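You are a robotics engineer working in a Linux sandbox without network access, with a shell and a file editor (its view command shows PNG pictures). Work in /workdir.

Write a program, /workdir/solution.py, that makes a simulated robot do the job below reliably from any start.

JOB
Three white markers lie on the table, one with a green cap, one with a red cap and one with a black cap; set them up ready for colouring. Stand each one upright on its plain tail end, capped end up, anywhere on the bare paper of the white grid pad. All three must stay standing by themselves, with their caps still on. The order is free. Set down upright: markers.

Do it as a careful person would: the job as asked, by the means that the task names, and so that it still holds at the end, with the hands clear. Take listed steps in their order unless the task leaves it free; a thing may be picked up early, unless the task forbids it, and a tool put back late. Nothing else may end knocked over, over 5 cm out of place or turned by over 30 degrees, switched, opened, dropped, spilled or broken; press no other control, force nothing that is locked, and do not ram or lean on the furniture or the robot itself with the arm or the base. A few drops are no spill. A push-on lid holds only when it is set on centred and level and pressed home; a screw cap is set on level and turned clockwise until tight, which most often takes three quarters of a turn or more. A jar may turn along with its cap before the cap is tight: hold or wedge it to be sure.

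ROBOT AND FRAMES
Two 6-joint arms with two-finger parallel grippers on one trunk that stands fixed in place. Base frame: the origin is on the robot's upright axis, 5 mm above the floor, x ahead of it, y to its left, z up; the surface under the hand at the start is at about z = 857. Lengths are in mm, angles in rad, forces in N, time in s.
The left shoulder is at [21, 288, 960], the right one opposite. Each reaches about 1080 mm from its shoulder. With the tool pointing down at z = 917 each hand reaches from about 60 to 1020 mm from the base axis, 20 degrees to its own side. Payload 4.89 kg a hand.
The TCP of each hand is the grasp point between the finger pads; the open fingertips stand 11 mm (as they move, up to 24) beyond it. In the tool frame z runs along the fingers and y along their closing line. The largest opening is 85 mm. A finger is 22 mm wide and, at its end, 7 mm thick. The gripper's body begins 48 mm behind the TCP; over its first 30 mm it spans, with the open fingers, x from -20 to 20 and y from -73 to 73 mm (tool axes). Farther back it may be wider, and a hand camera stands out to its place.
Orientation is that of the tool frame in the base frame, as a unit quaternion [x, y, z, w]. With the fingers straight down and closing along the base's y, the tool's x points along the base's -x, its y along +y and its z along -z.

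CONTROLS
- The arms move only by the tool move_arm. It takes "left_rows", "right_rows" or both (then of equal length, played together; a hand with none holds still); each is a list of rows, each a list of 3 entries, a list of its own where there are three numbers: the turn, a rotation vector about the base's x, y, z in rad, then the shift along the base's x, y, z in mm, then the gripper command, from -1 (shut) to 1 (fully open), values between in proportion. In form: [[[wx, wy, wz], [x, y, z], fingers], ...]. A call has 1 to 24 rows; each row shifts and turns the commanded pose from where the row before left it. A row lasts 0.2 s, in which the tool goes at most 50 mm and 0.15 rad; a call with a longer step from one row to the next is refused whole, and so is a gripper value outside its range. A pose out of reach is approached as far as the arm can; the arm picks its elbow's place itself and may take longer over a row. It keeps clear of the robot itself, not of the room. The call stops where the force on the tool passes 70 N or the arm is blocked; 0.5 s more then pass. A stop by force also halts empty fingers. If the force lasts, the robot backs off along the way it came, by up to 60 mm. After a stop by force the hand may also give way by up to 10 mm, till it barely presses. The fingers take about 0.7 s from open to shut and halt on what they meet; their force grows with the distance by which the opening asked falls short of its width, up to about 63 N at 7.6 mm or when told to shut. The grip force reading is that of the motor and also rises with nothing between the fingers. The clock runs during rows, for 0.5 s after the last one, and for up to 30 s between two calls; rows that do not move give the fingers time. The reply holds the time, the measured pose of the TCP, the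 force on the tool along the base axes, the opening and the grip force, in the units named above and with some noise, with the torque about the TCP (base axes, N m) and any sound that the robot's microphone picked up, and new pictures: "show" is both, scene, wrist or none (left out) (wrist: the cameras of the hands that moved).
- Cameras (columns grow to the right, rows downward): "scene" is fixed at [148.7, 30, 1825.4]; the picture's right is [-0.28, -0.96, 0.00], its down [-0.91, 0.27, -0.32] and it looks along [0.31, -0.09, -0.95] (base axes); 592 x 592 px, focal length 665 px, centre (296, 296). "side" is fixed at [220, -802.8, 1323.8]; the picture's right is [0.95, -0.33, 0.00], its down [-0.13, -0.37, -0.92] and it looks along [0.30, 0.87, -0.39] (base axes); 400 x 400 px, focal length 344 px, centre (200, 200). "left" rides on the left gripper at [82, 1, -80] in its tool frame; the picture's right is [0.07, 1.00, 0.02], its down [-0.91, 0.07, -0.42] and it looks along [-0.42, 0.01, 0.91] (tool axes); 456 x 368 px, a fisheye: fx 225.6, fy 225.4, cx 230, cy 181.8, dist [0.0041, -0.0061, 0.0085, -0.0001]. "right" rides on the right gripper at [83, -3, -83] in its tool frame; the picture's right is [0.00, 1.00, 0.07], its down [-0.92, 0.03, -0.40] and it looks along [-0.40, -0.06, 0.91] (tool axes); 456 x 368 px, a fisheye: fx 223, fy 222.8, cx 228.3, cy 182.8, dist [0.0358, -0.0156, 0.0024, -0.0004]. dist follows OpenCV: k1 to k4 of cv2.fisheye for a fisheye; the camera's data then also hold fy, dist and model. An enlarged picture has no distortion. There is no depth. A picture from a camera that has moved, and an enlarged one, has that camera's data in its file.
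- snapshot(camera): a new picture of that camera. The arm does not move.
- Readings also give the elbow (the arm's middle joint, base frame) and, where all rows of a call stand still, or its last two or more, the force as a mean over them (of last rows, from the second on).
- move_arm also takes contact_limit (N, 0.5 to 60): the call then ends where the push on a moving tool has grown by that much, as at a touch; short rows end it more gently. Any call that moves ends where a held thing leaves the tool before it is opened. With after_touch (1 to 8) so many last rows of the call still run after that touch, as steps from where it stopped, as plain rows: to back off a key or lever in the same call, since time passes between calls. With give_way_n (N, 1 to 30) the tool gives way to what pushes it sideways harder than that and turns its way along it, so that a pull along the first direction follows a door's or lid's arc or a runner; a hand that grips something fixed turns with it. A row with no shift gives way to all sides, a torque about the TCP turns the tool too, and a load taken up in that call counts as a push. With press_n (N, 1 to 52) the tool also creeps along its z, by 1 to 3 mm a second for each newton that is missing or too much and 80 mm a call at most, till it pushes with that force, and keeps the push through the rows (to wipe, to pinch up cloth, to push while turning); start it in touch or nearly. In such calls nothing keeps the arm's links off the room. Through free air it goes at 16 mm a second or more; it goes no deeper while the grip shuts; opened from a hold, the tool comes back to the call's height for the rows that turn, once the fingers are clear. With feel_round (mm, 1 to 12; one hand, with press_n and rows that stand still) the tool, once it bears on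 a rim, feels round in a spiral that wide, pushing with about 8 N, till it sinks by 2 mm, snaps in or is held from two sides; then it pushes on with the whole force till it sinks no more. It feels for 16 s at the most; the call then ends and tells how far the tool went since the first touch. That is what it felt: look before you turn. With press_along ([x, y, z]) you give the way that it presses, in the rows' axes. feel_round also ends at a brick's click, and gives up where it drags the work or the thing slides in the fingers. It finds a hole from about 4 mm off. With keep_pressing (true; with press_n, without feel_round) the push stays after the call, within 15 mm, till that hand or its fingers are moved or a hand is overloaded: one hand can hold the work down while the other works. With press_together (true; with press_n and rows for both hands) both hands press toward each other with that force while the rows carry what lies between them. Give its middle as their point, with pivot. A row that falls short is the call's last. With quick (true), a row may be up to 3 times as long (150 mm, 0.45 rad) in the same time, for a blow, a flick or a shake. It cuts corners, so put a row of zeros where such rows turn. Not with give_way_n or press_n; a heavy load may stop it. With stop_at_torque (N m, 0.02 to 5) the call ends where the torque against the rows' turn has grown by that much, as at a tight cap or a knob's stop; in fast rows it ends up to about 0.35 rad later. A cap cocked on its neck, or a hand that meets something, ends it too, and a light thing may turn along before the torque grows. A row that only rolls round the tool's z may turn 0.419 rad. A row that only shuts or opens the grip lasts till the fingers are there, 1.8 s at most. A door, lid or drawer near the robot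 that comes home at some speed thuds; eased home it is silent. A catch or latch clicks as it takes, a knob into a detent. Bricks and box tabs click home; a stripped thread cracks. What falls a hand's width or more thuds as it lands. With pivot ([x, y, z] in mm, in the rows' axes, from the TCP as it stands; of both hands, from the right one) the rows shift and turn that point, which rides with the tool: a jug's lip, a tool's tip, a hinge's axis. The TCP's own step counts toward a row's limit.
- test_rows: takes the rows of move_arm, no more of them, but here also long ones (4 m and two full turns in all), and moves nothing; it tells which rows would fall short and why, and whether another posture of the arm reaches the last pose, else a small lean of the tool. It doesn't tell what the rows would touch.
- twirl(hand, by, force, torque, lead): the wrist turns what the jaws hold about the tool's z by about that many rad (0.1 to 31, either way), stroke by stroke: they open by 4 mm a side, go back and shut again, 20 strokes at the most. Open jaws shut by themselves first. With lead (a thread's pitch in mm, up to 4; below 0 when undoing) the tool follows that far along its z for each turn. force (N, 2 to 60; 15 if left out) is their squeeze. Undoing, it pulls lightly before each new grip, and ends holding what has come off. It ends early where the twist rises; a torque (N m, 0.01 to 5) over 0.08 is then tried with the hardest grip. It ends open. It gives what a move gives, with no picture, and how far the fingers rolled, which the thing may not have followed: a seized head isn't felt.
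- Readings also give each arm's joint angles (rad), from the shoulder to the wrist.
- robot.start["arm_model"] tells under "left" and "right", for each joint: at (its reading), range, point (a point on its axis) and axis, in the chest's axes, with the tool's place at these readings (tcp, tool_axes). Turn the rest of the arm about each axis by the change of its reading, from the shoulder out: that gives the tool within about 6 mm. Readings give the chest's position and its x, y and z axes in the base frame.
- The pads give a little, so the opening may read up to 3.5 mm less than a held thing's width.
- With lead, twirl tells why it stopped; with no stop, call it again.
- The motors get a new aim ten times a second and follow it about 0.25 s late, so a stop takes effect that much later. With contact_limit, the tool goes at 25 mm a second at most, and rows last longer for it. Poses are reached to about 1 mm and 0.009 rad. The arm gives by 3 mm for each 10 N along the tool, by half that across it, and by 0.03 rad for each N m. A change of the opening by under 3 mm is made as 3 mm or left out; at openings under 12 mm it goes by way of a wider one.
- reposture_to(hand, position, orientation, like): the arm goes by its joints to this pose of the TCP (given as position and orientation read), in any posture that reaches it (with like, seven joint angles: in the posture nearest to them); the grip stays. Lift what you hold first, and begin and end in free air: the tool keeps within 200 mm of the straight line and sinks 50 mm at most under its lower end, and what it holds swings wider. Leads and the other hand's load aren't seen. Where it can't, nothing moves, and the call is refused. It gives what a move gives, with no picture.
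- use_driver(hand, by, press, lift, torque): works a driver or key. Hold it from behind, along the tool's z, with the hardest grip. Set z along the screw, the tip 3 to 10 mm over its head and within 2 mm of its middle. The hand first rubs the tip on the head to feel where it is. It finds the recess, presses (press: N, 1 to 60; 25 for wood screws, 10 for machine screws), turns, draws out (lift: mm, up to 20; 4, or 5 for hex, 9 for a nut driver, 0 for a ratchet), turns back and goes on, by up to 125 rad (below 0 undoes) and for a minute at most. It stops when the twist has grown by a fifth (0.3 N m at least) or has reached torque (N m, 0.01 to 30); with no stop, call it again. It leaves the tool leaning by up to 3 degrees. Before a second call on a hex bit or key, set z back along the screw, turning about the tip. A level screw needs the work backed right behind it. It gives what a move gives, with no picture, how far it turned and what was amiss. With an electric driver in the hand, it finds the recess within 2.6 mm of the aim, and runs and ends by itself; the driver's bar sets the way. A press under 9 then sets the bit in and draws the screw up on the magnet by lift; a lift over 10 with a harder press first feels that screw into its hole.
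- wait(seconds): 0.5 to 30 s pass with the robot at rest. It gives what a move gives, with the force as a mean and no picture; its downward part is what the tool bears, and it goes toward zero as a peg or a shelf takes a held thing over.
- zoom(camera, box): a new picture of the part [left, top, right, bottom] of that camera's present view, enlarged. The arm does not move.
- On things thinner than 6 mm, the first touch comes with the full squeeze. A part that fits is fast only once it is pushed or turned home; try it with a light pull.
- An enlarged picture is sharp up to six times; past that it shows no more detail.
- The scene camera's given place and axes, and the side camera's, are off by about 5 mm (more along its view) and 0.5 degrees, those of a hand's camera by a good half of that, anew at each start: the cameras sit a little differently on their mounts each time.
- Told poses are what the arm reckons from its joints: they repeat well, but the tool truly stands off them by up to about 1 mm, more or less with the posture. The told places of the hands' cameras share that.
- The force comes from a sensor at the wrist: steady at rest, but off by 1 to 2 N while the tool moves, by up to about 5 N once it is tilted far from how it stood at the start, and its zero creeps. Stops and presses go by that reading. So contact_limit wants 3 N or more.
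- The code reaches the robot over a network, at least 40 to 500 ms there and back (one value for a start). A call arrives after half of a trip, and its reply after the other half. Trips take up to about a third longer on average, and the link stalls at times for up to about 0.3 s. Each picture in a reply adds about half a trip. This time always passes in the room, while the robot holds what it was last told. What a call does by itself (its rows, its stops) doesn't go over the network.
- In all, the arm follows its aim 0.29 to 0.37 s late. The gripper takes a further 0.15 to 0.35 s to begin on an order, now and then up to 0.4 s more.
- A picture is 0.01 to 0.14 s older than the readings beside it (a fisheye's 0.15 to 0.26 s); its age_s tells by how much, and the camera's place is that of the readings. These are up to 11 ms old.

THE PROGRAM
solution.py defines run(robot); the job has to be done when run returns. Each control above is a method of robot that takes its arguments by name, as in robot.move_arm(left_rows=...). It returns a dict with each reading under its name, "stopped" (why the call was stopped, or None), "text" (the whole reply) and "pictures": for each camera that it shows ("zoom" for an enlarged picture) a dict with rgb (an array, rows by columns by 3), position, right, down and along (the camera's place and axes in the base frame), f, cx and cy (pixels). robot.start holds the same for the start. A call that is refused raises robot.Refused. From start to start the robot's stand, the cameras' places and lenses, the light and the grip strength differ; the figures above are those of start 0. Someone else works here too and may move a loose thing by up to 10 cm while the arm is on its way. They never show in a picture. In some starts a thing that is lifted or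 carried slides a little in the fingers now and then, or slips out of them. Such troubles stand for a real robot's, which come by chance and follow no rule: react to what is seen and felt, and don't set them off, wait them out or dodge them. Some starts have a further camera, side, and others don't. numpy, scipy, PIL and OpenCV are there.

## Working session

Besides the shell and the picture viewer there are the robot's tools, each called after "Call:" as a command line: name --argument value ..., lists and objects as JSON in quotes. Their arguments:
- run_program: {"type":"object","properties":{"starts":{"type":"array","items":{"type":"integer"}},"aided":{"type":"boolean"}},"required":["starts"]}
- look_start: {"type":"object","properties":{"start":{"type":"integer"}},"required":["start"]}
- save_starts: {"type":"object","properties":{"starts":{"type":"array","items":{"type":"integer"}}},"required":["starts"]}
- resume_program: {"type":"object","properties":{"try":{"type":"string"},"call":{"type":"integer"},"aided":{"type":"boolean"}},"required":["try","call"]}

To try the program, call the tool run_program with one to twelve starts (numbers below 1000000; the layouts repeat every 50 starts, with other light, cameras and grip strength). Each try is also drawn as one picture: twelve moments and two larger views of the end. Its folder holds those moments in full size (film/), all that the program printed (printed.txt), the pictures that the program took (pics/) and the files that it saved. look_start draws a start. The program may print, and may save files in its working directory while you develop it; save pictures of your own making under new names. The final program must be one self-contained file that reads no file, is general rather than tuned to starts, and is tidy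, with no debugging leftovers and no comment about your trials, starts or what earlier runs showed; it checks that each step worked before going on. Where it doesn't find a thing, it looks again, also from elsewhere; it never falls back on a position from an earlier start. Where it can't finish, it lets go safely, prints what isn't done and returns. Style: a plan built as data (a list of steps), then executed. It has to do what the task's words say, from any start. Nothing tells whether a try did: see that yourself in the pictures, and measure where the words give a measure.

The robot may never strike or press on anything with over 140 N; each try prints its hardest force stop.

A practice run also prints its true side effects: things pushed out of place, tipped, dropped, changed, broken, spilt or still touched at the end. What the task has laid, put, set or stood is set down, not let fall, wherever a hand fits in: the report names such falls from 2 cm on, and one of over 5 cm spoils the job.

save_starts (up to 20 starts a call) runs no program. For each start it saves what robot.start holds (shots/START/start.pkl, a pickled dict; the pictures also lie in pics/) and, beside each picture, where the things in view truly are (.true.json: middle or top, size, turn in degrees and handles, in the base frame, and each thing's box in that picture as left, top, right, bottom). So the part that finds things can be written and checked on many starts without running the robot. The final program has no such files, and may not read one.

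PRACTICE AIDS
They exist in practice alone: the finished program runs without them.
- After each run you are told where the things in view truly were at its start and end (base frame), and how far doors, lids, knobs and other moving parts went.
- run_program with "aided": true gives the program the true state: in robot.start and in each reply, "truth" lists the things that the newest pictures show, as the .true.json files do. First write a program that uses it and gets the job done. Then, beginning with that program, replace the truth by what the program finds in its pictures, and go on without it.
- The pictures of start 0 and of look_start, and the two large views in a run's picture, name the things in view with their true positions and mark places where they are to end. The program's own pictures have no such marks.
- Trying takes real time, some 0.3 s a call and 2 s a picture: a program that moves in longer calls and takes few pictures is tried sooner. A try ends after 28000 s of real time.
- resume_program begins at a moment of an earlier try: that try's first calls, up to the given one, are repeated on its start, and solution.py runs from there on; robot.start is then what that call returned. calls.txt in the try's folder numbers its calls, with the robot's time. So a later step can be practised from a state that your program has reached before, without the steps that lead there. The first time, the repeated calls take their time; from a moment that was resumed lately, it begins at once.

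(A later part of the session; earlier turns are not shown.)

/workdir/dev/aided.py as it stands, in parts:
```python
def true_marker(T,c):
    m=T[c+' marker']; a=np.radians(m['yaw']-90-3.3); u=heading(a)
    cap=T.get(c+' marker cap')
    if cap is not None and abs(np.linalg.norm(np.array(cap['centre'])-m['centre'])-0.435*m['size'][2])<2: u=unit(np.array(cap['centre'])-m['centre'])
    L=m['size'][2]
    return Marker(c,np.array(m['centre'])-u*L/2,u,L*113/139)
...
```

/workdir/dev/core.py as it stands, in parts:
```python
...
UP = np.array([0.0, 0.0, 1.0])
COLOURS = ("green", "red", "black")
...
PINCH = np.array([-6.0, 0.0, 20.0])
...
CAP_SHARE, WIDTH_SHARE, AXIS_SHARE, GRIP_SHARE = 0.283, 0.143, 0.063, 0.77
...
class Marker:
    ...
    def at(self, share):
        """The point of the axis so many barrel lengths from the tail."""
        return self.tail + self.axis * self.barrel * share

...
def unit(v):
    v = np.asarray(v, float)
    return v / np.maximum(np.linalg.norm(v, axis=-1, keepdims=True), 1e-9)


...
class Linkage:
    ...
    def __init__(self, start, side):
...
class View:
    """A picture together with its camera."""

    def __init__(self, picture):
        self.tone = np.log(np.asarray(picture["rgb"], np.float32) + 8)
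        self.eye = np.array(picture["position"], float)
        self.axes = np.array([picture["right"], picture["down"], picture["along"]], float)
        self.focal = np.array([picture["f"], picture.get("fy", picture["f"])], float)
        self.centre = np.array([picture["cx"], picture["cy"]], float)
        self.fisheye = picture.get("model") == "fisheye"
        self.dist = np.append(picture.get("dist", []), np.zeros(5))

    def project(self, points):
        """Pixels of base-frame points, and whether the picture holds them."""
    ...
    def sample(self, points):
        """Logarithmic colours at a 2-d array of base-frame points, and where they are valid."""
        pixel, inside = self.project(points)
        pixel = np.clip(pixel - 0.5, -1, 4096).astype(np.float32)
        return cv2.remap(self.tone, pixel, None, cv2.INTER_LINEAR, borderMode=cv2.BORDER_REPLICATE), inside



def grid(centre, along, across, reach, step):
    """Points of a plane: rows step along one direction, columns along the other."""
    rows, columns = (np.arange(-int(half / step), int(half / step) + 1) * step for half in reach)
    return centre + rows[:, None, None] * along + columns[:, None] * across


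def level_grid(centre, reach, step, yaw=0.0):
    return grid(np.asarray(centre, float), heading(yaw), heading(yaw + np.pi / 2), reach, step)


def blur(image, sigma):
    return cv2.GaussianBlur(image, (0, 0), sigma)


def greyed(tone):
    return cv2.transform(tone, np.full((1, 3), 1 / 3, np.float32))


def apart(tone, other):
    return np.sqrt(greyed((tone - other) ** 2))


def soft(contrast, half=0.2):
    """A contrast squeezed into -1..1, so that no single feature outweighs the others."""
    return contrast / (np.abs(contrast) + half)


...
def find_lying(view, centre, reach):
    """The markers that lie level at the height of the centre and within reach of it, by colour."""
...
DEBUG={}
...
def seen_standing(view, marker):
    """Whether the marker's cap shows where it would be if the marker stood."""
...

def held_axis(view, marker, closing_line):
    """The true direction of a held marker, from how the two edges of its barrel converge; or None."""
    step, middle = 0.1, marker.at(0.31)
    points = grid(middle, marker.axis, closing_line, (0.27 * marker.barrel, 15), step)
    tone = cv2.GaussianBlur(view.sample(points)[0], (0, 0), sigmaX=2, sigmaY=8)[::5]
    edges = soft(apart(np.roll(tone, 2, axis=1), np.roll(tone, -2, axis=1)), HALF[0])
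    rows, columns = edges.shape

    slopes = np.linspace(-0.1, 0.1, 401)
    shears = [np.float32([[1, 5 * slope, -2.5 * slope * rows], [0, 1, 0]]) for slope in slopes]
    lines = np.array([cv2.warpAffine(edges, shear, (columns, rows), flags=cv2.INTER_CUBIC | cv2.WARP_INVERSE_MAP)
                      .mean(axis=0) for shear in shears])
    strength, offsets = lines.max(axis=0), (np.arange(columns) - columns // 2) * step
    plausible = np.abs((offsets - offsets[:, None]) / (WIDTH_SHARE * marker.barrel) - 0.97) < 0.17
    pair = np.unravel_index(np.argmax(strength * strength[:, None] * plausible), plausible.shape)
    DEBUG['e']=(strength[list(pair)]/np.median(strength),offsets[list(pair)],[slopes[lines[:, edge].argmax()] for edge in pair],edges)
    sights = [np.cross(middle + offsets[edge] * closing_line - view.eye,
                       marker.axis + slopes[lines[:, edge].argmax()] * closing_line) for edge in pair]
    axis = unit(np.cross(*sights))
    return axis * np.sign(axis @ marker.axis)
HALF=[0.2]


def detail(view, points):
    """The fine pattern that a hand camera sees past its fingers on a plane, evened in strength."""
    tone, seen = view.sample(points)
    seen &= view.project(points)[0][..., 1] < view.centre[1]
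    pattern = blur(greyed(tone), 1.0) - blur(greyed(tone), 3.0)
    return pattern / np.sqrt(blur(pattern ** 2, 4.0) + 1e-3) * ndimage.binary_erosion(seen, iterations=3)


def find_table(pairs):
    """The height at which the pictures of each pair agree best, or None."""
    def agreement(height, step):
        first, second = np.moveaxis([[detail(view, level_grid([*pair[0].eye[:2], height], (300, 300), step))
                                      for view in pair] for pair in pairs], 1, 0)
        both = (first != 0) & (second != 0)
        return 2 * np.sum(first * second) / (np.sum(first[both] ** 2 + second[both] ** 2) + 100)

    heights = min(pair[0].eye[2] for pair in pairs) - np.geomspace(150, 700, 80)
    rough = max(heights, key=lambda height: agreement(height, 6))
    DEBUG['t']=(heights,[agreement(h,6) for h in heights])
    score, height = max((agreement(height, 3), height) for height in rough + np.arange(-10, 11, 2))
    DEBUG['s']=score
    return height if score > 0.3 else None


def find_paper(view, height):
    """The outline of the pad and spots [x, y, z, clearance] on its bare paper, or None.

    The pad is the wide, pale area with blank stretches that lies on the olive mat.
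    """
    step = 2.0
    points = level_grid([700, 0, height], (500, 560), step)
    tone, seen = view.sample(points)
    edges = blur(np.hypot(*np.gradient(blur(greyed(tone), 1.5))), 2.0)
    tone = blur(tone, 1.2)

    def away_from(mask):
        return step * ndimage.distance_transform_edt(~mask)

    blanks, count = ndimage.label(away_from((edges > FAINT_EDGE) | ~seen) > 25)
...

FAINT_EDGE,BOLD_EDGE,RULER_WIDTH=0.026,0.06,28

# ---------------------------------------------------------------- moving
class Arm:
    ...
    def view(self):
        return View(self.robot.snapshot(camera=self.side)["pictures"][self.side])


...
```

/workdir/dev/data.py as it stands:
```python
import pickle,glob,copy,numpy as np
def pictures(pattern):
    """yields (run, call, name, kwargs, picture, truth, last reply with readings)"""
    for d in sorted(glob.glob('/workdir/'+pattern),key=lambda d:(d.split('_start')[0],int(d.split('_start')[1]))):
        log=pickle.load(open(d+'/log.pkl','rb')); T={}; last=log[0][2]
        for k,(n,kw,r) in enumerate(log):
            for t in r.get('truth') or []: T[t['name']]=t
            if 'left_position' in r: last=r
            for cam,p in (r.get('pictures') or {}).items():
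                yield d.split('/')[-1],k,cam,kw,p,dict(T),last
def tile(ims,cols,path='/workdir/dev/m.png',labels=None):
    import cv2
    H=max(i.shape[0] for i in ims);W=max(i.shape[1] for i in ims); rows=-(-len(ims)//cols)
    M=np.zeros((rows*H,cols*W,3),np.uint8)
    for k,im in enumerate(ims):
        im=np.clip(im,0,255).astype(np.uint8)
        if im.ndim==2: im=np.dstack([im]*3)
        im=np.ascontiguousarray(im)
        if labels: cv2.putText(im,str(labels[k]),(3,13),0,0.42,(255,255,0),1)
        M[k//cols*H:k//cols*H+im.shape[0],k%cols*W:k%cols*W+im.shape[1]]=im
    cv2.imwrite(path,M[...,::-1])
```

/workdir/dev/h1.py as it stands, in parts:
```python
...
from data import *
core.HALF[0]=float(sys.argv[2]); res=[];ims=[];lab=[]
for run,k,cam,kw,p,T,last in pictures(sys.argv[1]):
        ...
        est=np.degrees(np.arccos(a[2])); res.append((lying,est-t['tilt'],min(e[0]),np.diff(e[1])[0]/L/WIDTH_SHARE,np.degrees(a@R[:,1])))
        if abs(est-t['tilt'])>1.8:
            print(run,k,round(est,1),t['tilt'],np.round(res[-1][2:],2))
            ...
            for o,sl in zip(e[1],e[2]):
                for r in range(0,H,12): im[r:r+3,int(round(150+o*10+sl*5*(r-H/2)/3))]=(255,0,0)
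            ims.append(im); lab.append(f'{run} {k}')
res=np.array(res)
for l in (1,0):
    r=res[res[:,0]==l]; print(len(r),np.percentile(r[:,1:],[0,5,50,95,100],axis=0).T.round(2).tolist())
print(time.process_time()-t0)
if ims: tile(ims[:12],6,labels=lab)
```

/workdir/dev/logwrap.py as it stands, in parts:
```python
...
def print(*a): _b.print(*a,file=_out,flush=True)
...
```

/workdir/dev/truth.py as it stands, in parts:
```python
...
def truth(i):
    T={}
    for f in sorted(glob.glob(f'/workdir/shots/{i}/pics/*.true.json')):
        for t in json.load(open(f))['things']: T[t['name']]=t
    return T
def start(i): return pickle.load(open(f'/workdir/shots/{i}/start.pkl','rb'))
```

View /workdir/dev/m.png

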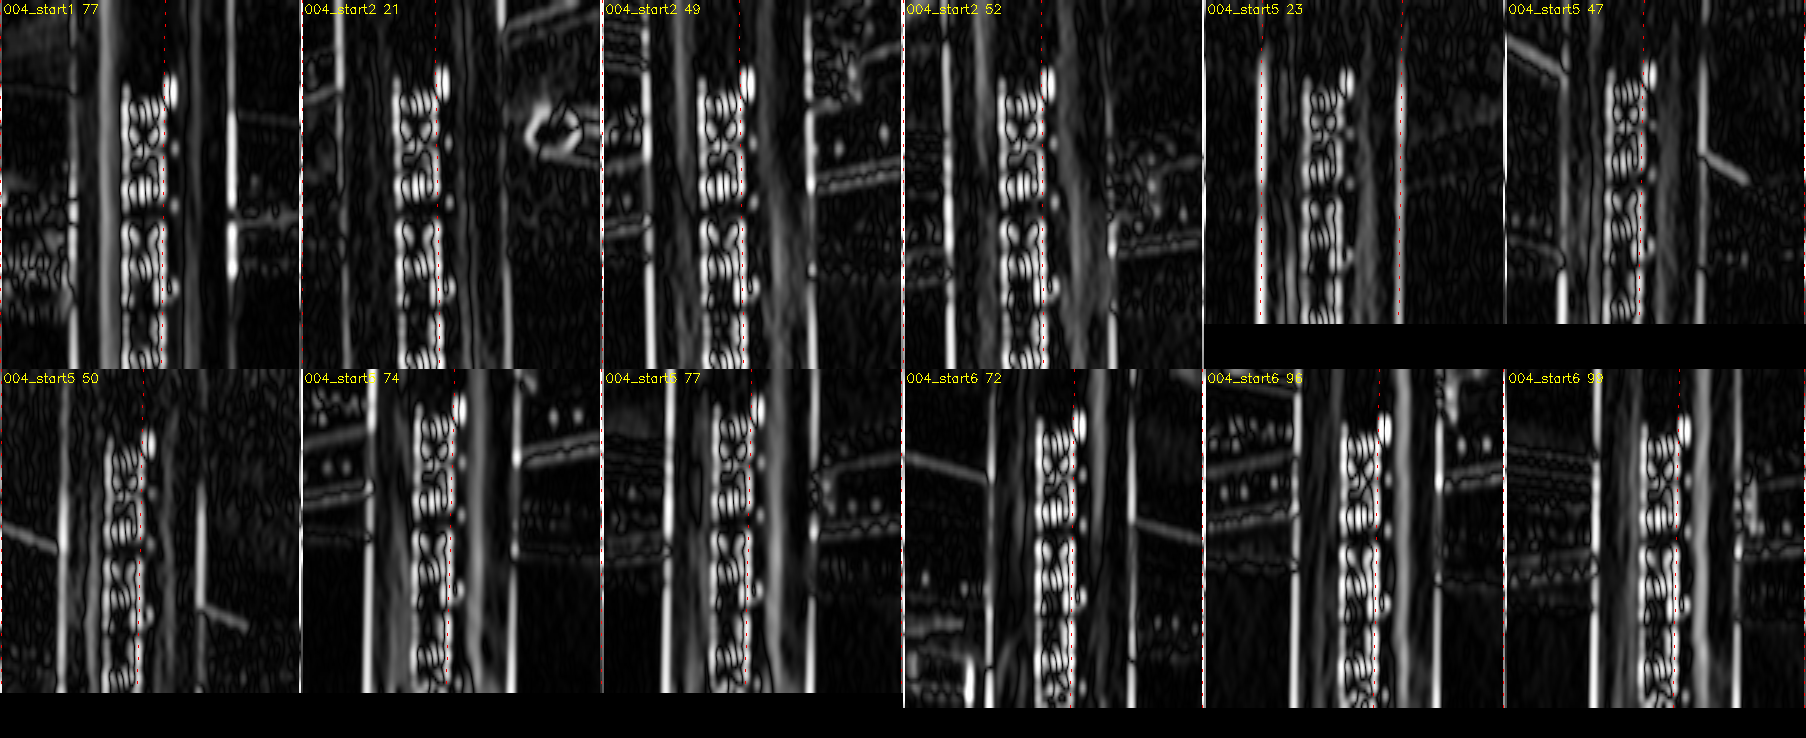

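```bash
cd /workdir && python - <<'EOF'
s=open('src/31_held.py').read()
s=s.replace("apart(np.roll(tone, 2, axis=1), np.roll(tone, -2, axis=1))","apart(tone[:, 4:], tone[:, :-4])")
s=s.replace("    plausible = np.abs((offsets - offsets[:, None]) / (WIDTH_SHARE * marker.barrel) - 0.97) < 0.17\n","""    width, centre = offsets - offsets[:, None], (offsets + offsets[:, None]) / 2
    plausible = (np.abs(width / (WIDTH_SHARE * marker.barrel) - 0.97) < 0.17) & (np.abs(centre) < 4)
""")
open('src/31_held.py','w').write(s)
EOF
sed -i 's/150+o\*10/148+o*10/' dev/h1.py
cat src/*.py > dev/core.py; export OMP_NUM_THREADS=1; python dev/h1.py 'runs/00[456]*' 0.5 | tail -3;  python dev/h1.py 'runs/00[456]*' 0.08 | tail -3; python dev/h1.py 'runs/00[456]*' 0.2
```

```text
57 [[-1.62, -1.23, -0.48, 0.0, 0.26], [2.81, 3.3, 3.8, 5.0, 10.22], [0.96, 0.97, 1.0, 1.06, 1.08], [-1.48, -1.02, -0.09, 0.89, 1.52]]
125 [[-3.55, -0.87, 0.66, 3.47, 31.94], [1.46, 1.79, 2.6, 3.55, 5.67], [0.8, 0.93, 0.99, 1.09, 1.13], [-4.51, -0.76, 0.01, 0.86, 1.8]]
0.16816848399999884
57 [[-2.39, -1.84, -0.46, 0.0, 0.26], [2.1, 2.17, 2.35, 2.74, 4.12], [0.96, 0.97, 1.0, 1.06, 1.08], [-1.53, -1.01, -0.1, 0.87, 1.52]]
125 [[-4.05, -1.08, 0.61, 3.44, 13.34], [1.43, 1.68, 2.15, 2.56, 3.36], [0.8, 0.86, 0.99, 1.08, 1.13], [-4.49, -0.73, 0.02, 0.86, 1.42]]
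0.17284885600000166
004_start5 23 2.2 0 [ 2.73  0.97 -0.09]
004_start25 21 2.9 0 [ 2.66  1.02 -0.04]
004_start25 48 3.4 0 [ 1.85  1.02 -0.41]
004_start31 20 27.3 11 [ 2.84  0.81 -4.53]
005_start8 21 3.5 0 [3.21 0.97 0.49]
005_start9 45 2.3 0 [2.23 0.99 0.38]
005_start9 69 2.5 0 [2.39 0.95 0.51]
005_start10 44 1.9 0 [2.6  1.   0.16]
005_start10 68 3.6 1 [3.1  0.99 0.74]
005_start14 38 5.3 2 [1.45 0.96 0.24]
005_start15 19 4.8 0 [ 3.    0.98 -0.2 ]
005_start15 21 4.8 0 [ 2.97  0.97 -0.19]
005_start17 21 3.1 0 [ 2.27  1.03 -0.2 ]
006_start12 18 17.8 16 [ 1.98  1.09 -0.27]
006_start12 35 13.3 16 [2.45 1.11 0.6 ]
006_start20 19 12.2 16 [3.07 1.1  0.01]
006_start22 35 23.8 12 [2.57 0.82 1.39]
006_start24 19 15.3 12 [ 1.63  1.06 -0.11]
57 [[-1.67, -1.35, -0.46, 0.0, 0.26], [2.55, 2.77, 3.05, 3.74, 6.66], [0.96, 0.97, 1.0, 1.06, 1.08], [-1.51, -1.0, -0.1, 0.88, 1.52]]
125 [[-3.8, -0.91, 0.71, 3.3, 16.3], [1.45, 1.78, 2.44, 3.09, 4.49], [0.8, 0.93, 0.99, 1.09, 1.13], [-4.53, -0.73, 0.02, 0.82, 1.43]]
0.16095863099999974
```

View /workdir/dev/m.png

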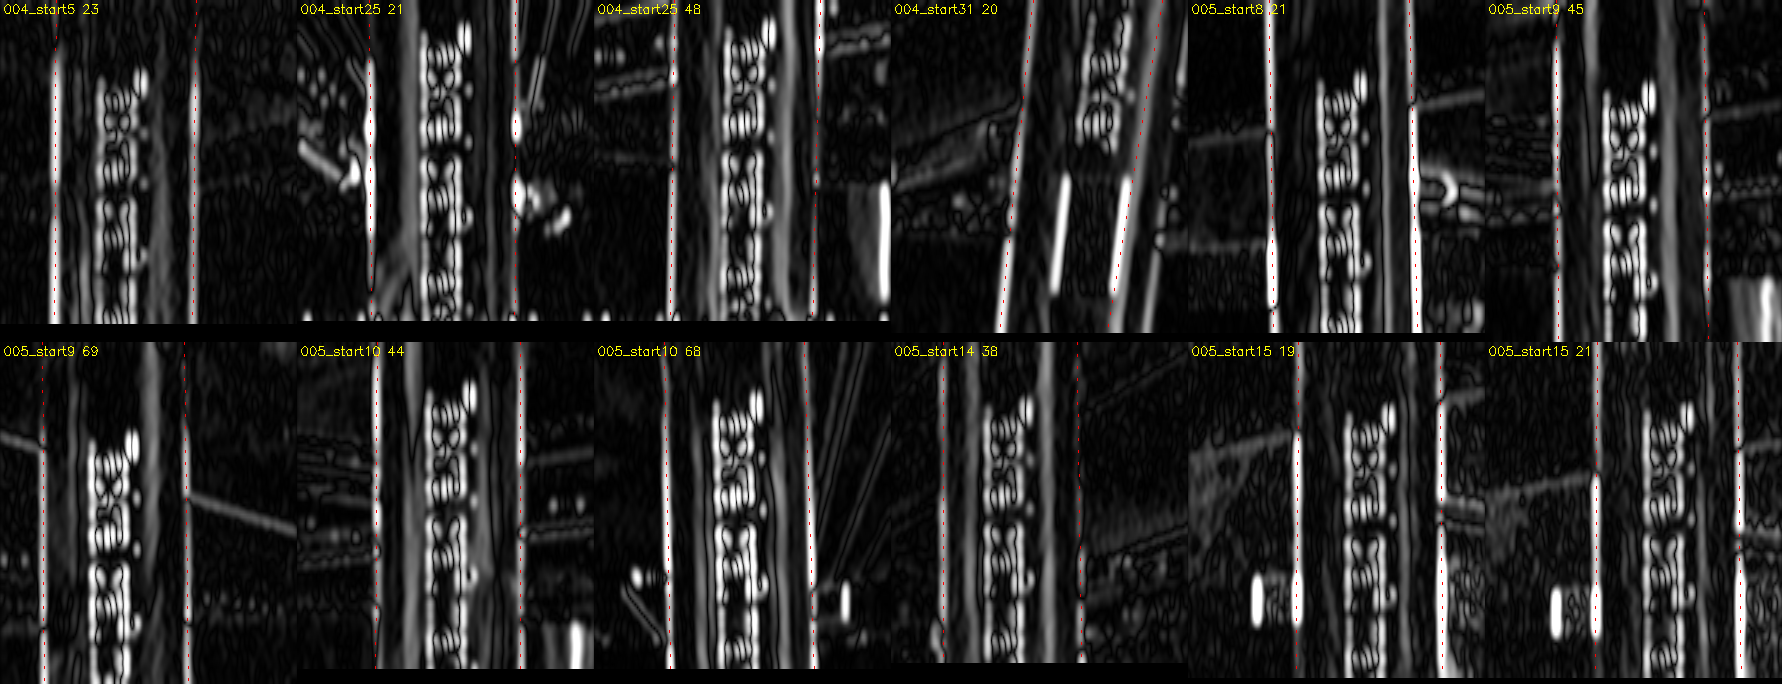

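```bash
cd /workdir && python - <<'EOF'
s=open('src/31_held.py').read()
s=s.replace("    tone = cv2.GaussianBlur(view.sample(points)[0], (0, 0), sigmaX=2, sigmaY=8)[::5]\n",
"""    light = np.exp(view.sample(points)[0] * HALF[1])
    tone = cv2.GaussianBlur(light / np.median(light) / HALF[1], (0, 0), sigmaX=HALF[2], sigmaY=8)[::5]
""").replace("HALF=[0.2]","HALF=[0.2,1,2]")
s=s.replace("apart(tone[:, 4:], tone[:, :-4])","2*apart(tone[:, 3:-1], tone[:, 1:-3])")
open('src/31_held.py','w').write(s)
s=open('dev/h1.py').read()
s=s.replace("core.HALF[0]=float(sys.argv[2])","core.HALF[:]=[float(a) for a in sys.argv[2:]]")
s=s.replace("for l in (1,0):","res[:,0]+=2*(np.array(big)>8)*(res[:,0]==0)\nfor l in (1,0,2):").replace("res=[];","res=[];big=[];").replace("        if abs(est","        big.append(t['tilt'])\n        if abs(est")
s=s.replace("print(len(r),np.percentile(r[:,1:],[0,5,50,95,100],axis=0).T.round(2).tolist())","print(len(r),np.percentile(r[:,1],[0,5,50,90,95,100]).round(2).tolist(),end=' | ')").replace("print(time.process_time()-t0)","print(sys.argv[2:])")
open('dev/h1.py','w').write(s)
EOF
cat src/*.py > dev/core.py; export OMP_NUM_THREADS=1; for a in "0.2 1 2" "0.2 2.2 2" "0.2 1 1" "0.2 1.5 1" "0.08 1 1" "0.5 1 1"; do python dev/h1.py 'runs/00[456]*' $a | tail -1; done
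```

```text
57 [-1.69, -1.34, -0.26, 0.0, 0.0, 0.27] | 104 [-1.4, -0.63, 0.7, 2.27, 2.59, 3.83] | 21 [-3.05, -1.91, 0.13, 1.64, 12.54, 15.66] | ['0.2', '1', '2']
57 [-1.36, -1.29, 0.0, 0.58, 0.71, 1.7] | 104 [-1.15, -0.43, 0.59, 2.31, 2.6, 2.88] | 21 [-2.28, -1.73, 0.0, 0.44, 1.16, 6.46] | ['0.2', '2.2', '2']
57 [-1.69, -1.08, -0.26, 0.0, 0.06, 0.27] | 104 [-1.57, -0.4, 0.57, 2.05, 2.3, 3.35] | 21 [-2.79, -2.18, 0.13, 2.95, 7.05, 15.66] | ['0.2', '1', '1']
57 [-2.15, -1.34, -0.23, 0.0, 0.26, 0.28] | 104 [-1.37, -0.45, 0.56, 1.91, 2.31, 3.32] | 21 [-2.28, -1.91, 0.13, 2.95, 7.22, 15.66] | ['0.2', '1.5', '1']
57 [-2.39, -1.39, -0.26, 0.0, 0.06, 0.27] | 104 [-1.57, -0.41, 0.74, 2.41, 3.06, 3.6] | 21 [-3.05, -3.01, 0.2, 3.24, 7.43, 14.67] | ['0.08', '1', '1']
57 [-1.45, -0.91, -0.24, 0.0, 0.26, 0.27] | 104 [-1.71, -0.61, 0.51, 1.93, 2.32, 3.32] | 21 [-2.54, -1.63, 0.06, 2.3, 2.67, 15.98] | ['0.5', '1', '1']
```

```bash
cd /workdir && python - <<'EOF'
s=open('src/31_held.py').read()
a=s.index('def held_axis')
s=s[:a]+'''def held_axis(view, marker, closing_line, opening):
    """The true direction of a held marker, from how the two edges of its barrel converge in the picture."""
    step, half = 0.1, 0.28 * marker.barrel
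    upper = marker.at(0.59)
    light = np.exp(2.2 * view.sample(grid(upper - half * marker.axis, -marker.axis, closing_line, (half, 15), step))[0])
    light = cv2.GaussianBlur(light, (0, 0), sigmaX=HALF[1], sigmaY=8)[::5]
    level = cv2.GaussianBlur(light, (0, 0), sigmaX=HALF[2], sigmaY=0.5)
    edges = soft(apart(np.gradient(light, axis=1) / level, 0), HALF[0])

    slopes = np.linspace(-0.12, 0.12, 481)
    lines = np.array([cv2.warpAffine(edges, np.float32([[1, 5 * slope, 0], [0, 1, 0]]), edges.shape[::-1],
                                     flags=cv2.INTER_CUBIC | cv2.WARP_INVERSE_MAP).mean(axis=0) for slope in slopes])
    strength, slopes = lines.max(axis=0), slopes[lines.argmax(axis=0)]
    offsets = (np.arange(len(strength)) - len(strength) // 2) * step
    width, centre = offsets - offsets[:, None], (offsets + offsets[:, None]) / 2
    plausible = (np.abs(width / opening - 1.02) < 0.1) & (np.abs(centre) < 4)
    pair = np.unravel_index(np.argmax(strength * strength[:, None] * plausible), plausible.shape)
    DEBUG['e']=(strength[list(pair)]/np.median(strength),offsets[list(pair)],slopes[list(pair)],edges)
    axis = unit(np.cross(*[np.cross(upper + offsets[edge] * closing_line - view.eye,
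                                    slopes[edge] * closing_line - marker.axis) for edge in pair]))
    return axis * np.sign(axis @ marker.axis)
HALF=[0.1,1.5,20]
'''
open('src/31_held.py','w').write(s)
EOF
cat > dev/h2.py <<'EOF'
import sys,time; sys.path.insert(0,'dev')
from core import *
import core
from data import *
cases=[]
for run,k,cam,kw,p,T,last in pictures(sys.argv[1]):
    if cam=='zoom' and kw['camera']!='scene':
        side=kw['camera']; R=Rotation.from_quat(last[side+'_orientation']).as_matrix(); pinch=last[side+'_position']+R@PINCH
        if last[side+'_opening']<8 or R[2,0]>0: continue
        c=min(COLOURS,key=lambda c:np.linalg.norm(T[c+' marker']['centre']-pinch)); t=T[c+' marker']; L=t['size'][2]*113/139
        cases.append((f'{run} {k}',p,Marker(c,pinch-UP*GRIP_SHARE*L,UP,L),R[:,1],max(last[side+'_opening'],L*.138),t['tilt']))
for half in eval(sys.argv[2]):
    core.HALF[:]=half; res=[]
    for tag,p,m,y,o,tilt in cases:
        a=held_axis(View(p),m,y,o); e=core.DEBUG['e']; res.append((tilt,np.degrees(np.arccos(a[2]))-tilt,np.diff(e[1])[0]/o))
    res=np.array(res); z=res[:,0]<8
    print(half,'rms',np.sqrt(np.mean(res[z,1]**2)).round(2),np.sort(np.abs(res[z,1]))[-4:].round(1),'| big',np.sort(np.abs(res[~z,1]))[-4:].round(1),'w',np.percentile(res[:,2],[0,5,50,95,100]).round(2),flush=True)
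EOF
cat src/*.py > dev/core.py; export OMP_NUM_THREADS=1; python dev/h2.py 'runs/00[456]*' '[(a,b,c) for a in (.1,.4) for b in (1,2) for c in (8,20,60)]'
```

```text
(0.1, 1, 8) rms 1.19 [3.1 3.1 3.3 3.8] | big [2.2 2.3 2.4 3.2] w [0.94 0.97 1.   1.07 1.09]
(0.1, 1, 20) rms 1.15 [2.5 2.6 2.7 3.8] | big [2.1 2.2 2.4 3.2] w [0.95 0.97 1.   1.07 1.09]
(0.1, 1, 60) rms 1.21 [2.6 2.7 3.8 4.7] | big [2.1 2.2 2.4 3.2] w [0.95 0.97 1.   1.07 1.09]
(0.1, 2, 8) rms 1.21 [2.9 3.  3.1 3.3] | big [ 2.6  3.2  3.5 24.1] w [0.93 0.96 1.   1.07 1.09]
(0.1, 2, 20) rms 1.17 [2.7 2.7 3.1 3.8] | big [2.2 2.4 3.2 3.5] w [0.94 0.96 1.   1.07 1.09]
(0.1, 2, 60) rms 1.19 [2.7 2.7 3.1 3.8] | big [2.3 2.6 3.2 5. ] w [0.92 0.96 1.   1.07 1.08]
(0.4, 1, 8) rms 0.94 [2.3 2.5 2.7 2.8] | big [2.2 2.4 3.2 3.5] w [0.94 0.97 1.   1.07 1.09]
(0.4, 1, 20) rms 0.93 [2.1 2.3 2.3 2.5] | big [2.2 2.2 2.6 3.2] w [0.94 0.97 1.   1.07 1.09]
(0.4, 1, 60) rms 0.97 [2.3 2.3 2.5 3. ] | big [1.4 1.9 2.6 3.2] w [0.95 0.97 1.   1.07 1.09]
(0.4, 2, 8) rms 1.06 [2.7 2.8 3.  3.3] | big [ 2.6  3.5  3.5 24.1] w [0.93 0.96 1.   1.07 1.09]
(0.4, 2, 20) rms 1.03 [2.5 2.7 3.1 3.6] | big [2.2 2.6 3.2 3.5] w [0.94 0.97 1.   1.07 1.09]
(0.4, 2, 60) rms 0.95 [2.2 2.3 2.7 3. ] | big [2.2 2.6 2.9 3.5] w [0.95 0.97 1.   1.07 1.09]
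```

```bash
cd /workdir && python - <<'EOF'
s=open('src/31_held.py').read()
s=s.replace("sigmaX=HALF[1]","sigmaX=1").replace("sigmaX=HALF[2]","sigmaX=20").replace(", HALF[0])",", 0.4)").replace("HALF=[0.1,1.5,20]\n","")
open('src/31_held.py','w').write(s)
s=open('src/32_desk.py').read()
a=s.index('def detail'); b=s.index('def find_table')
s=s[:a]+'''def detail(view, points):
    """The fine pattern that a view shows on a plane, evened in strength; 0 where fingers may hide it."""
    tone, seen = view.sample(points)
    if view.on_hand:
        seen &= view.project(points)[0][..., 1] < view.centre[1]
    pattern = blur(greyed(tone), 1.0) - blur(greyed(tone), 3.0)
    return pattern / np.sqrt(blur(pattern ** 2, 4.0) + 1e-3) * ndimage.binary_erosion(seen, iterations=3)


'''+s[b:]
s=s.replace('''def find_paper''','''def find_offset(view, hand_views, height):
    """The level shift of a fixed camera that makes it agree with the hand cameras about the table."""
    step, border = 3.0, 13
    points = level_grid([*WORK_MIDDLE, height], WORK_REACH, step)
    close = sum(detail(hand_view, points) for hand_view in hand_views)[border:-border, border:-border]
    match = cv2.matchTemplate(detail(view, points), close, cv2.TM_CCORR)
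    return step * np.append(border - np.array(np.unravel_index(match.argmax(), match.shape)), 0)


def find_paper''').replace("level_grid([700, 0, height], (500, 560), step)","level_grid([*WORK_MIDDLE, height], WORK_REACH, step)")
s=s.replace("FAINT_EDGE,BOLD_EDGE,RULER_WIDTH=0.026,0.06,28","FAINT_EDGE,BOLD_EDGE,RULER_WIDTH=0.026,0.06,28\nWORK_MIDDLE,WORK_REACH=(700,0),(500,560)")
open('src/32_desk.py','w').write(s)
s=open('src/20_view.py').read()
s=s.replace("def __init__(self, picture):\n","def __init__(self, picture, on_hand=False):\n        self.on_hand = on_hand\n")
open('src/20_view.py','w').write(s)
EOF
cat > dev/s1.py <<'EOF'
import sys,time; sys.path.insert(0,'dev')
from core import *
import core
from data import *
from truth import *
exec(open('dev/aided.py').read())
off={};errs=[]
for i in range(40):
    s=start(i); T=truth(i); z=T['red marker']['foot_top_z'][0]
    v=View(s['pictures']['scene']); off[i]=find_offset(v,[View(s['pictures'][n],True) for n in('left','right')],z+3)
    v.eye+=off[i]; ms=[true_marker(T,c) for c in COLOURS]; m=sorted(ms,key=lambda m:m.tail[1])[1]
    f=find_lying(v,m.at(.5),45).get(m.colour)
    errs.append((np.linalg.norm(off[i]),np.linalg.norm(f.at(.5)-m.at(.5)) if f else 99,f.score if f else 0))
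print(np.percentile(errs,[0,50,90,100],axis=0).T.round(1))
H={1:[],0:[]};S={1:[],0:[]};prev=None
for run,k,cam,kw,p,T,last in pictures('runs/00[456]*'):
    if cam=='zoom' and kw['camera']!='scene':
        side=kw['camera']; R=Rotation.from_quat(last[side+'_orientation']).as_matrix(); pinch=last[side+'_position']+R@PINCH
        c=min(COLOURS,key=lambda c:np.linalg.norm(T[c+' marker']['centre']-pinch))
        prev=Marker(c,np.array([*pinch[:2],T['grid paper pad']['foot_top_z'][1]]),UP,T[c+' marker']['size'][2]*113/139+4) if R[2,0]<0 else None
        if prev: exp[c]=prev
    elif cam in('left','right') and prev:
        seen_standing(View(p),prev); H[int(T[prev.colour+' marker']['tilt']<5)].append((round(float(core.DEBUG['st']),2),run[2:],k)); prev=None
    elif k==0: exp={}; prev=None
    elif cam=='scene':
        v=View(p); v.eye+=off[int(run[9:])]
        for c,m in exp.items():
            seen_standing(v,m); S[int(T[c+' marker']['tilt']<5)].append((round(float(core.DEBUG['st']),2),run[2:],k,c))
for D in(H,S): print(len(D[1]),sorted(D[1])[:7],'\n',len(D[0]),sorted(D[0])[-5:])
EOF
cat src/*.py > dev/core.py; export OMP_NUM_THREADS=1; python dev/s1.py
```

```text
[[ 0.  12.4 18.2 19.2]
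 [ 0.7  3.6  6.2  6.8]
 [ 2.3  2.5  2.6  2.6]]
52 [(0.76, '4_start2', 28), (0.77, '5_start8', 25), (0.79, '5_start13', 90), (0.82, '4_start1', 81), (0.82, '4_start25', 28), (0.82, '4_start5', 27), (0.82, '5_start14', 42)] 
 21 [(0.0, '6_start24', 22), (0.0, '6_start24', 39), (0.0, '6_start24', 55), (0.01, '6_start12', 38), (0.86, '4_start31', 22)]
101 [(0.18, '5_start3', 75, 'red'), (0.76, '4_start6', 106, 'red'), (0.78, '5_start15', 52, 'green'), (0.78, '5_start15', 78, 'green'), (0.78, '5_start7', 75, 'green'), (0.79, '4_start25', 58, 'green'), (0.79, '4_start25', 86, 'green')] 
 21 [(0.11, '6_start18', 58, 'black'), (0.19, '6_start19', 51, 'black'), (0.3, '4_start31', 24, 'black'), (0.31, '6_start21', 59, 'black'), (0.32, '6_start12', 59, 'black')]
```

```bash
cd /workdir && cat > dev/e5.py <<'EOF'
import sys; sys.path.insert(0,'dev')
from data import *
ims=[];lab=[]
for pat,kk in (('runs/004_start31',22),('runs/005_start3',75)):
    for run,k,cam,kw,p,T,last in pictures(pat):
        if k==kk: ims.append(p['rgb']); lab.append(run); print([(T[c+' marker']['tilt'],T[c+' marker']['centre']) for c in('red','black')],p['position'])
tile(ims,2,labels=lab)
EOF
python dev/e5.py
```

```text
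[(90, [333.0, -146.0, 711.0]), (11, [510.0, 10.0, 769.0])] [400.9 -53.7 813.1]
[(0, [581.0, 148.0, 857.0]), (0, [586.0, -166.0, 857.0])] [ 636.1  202.8 1790.4]
```

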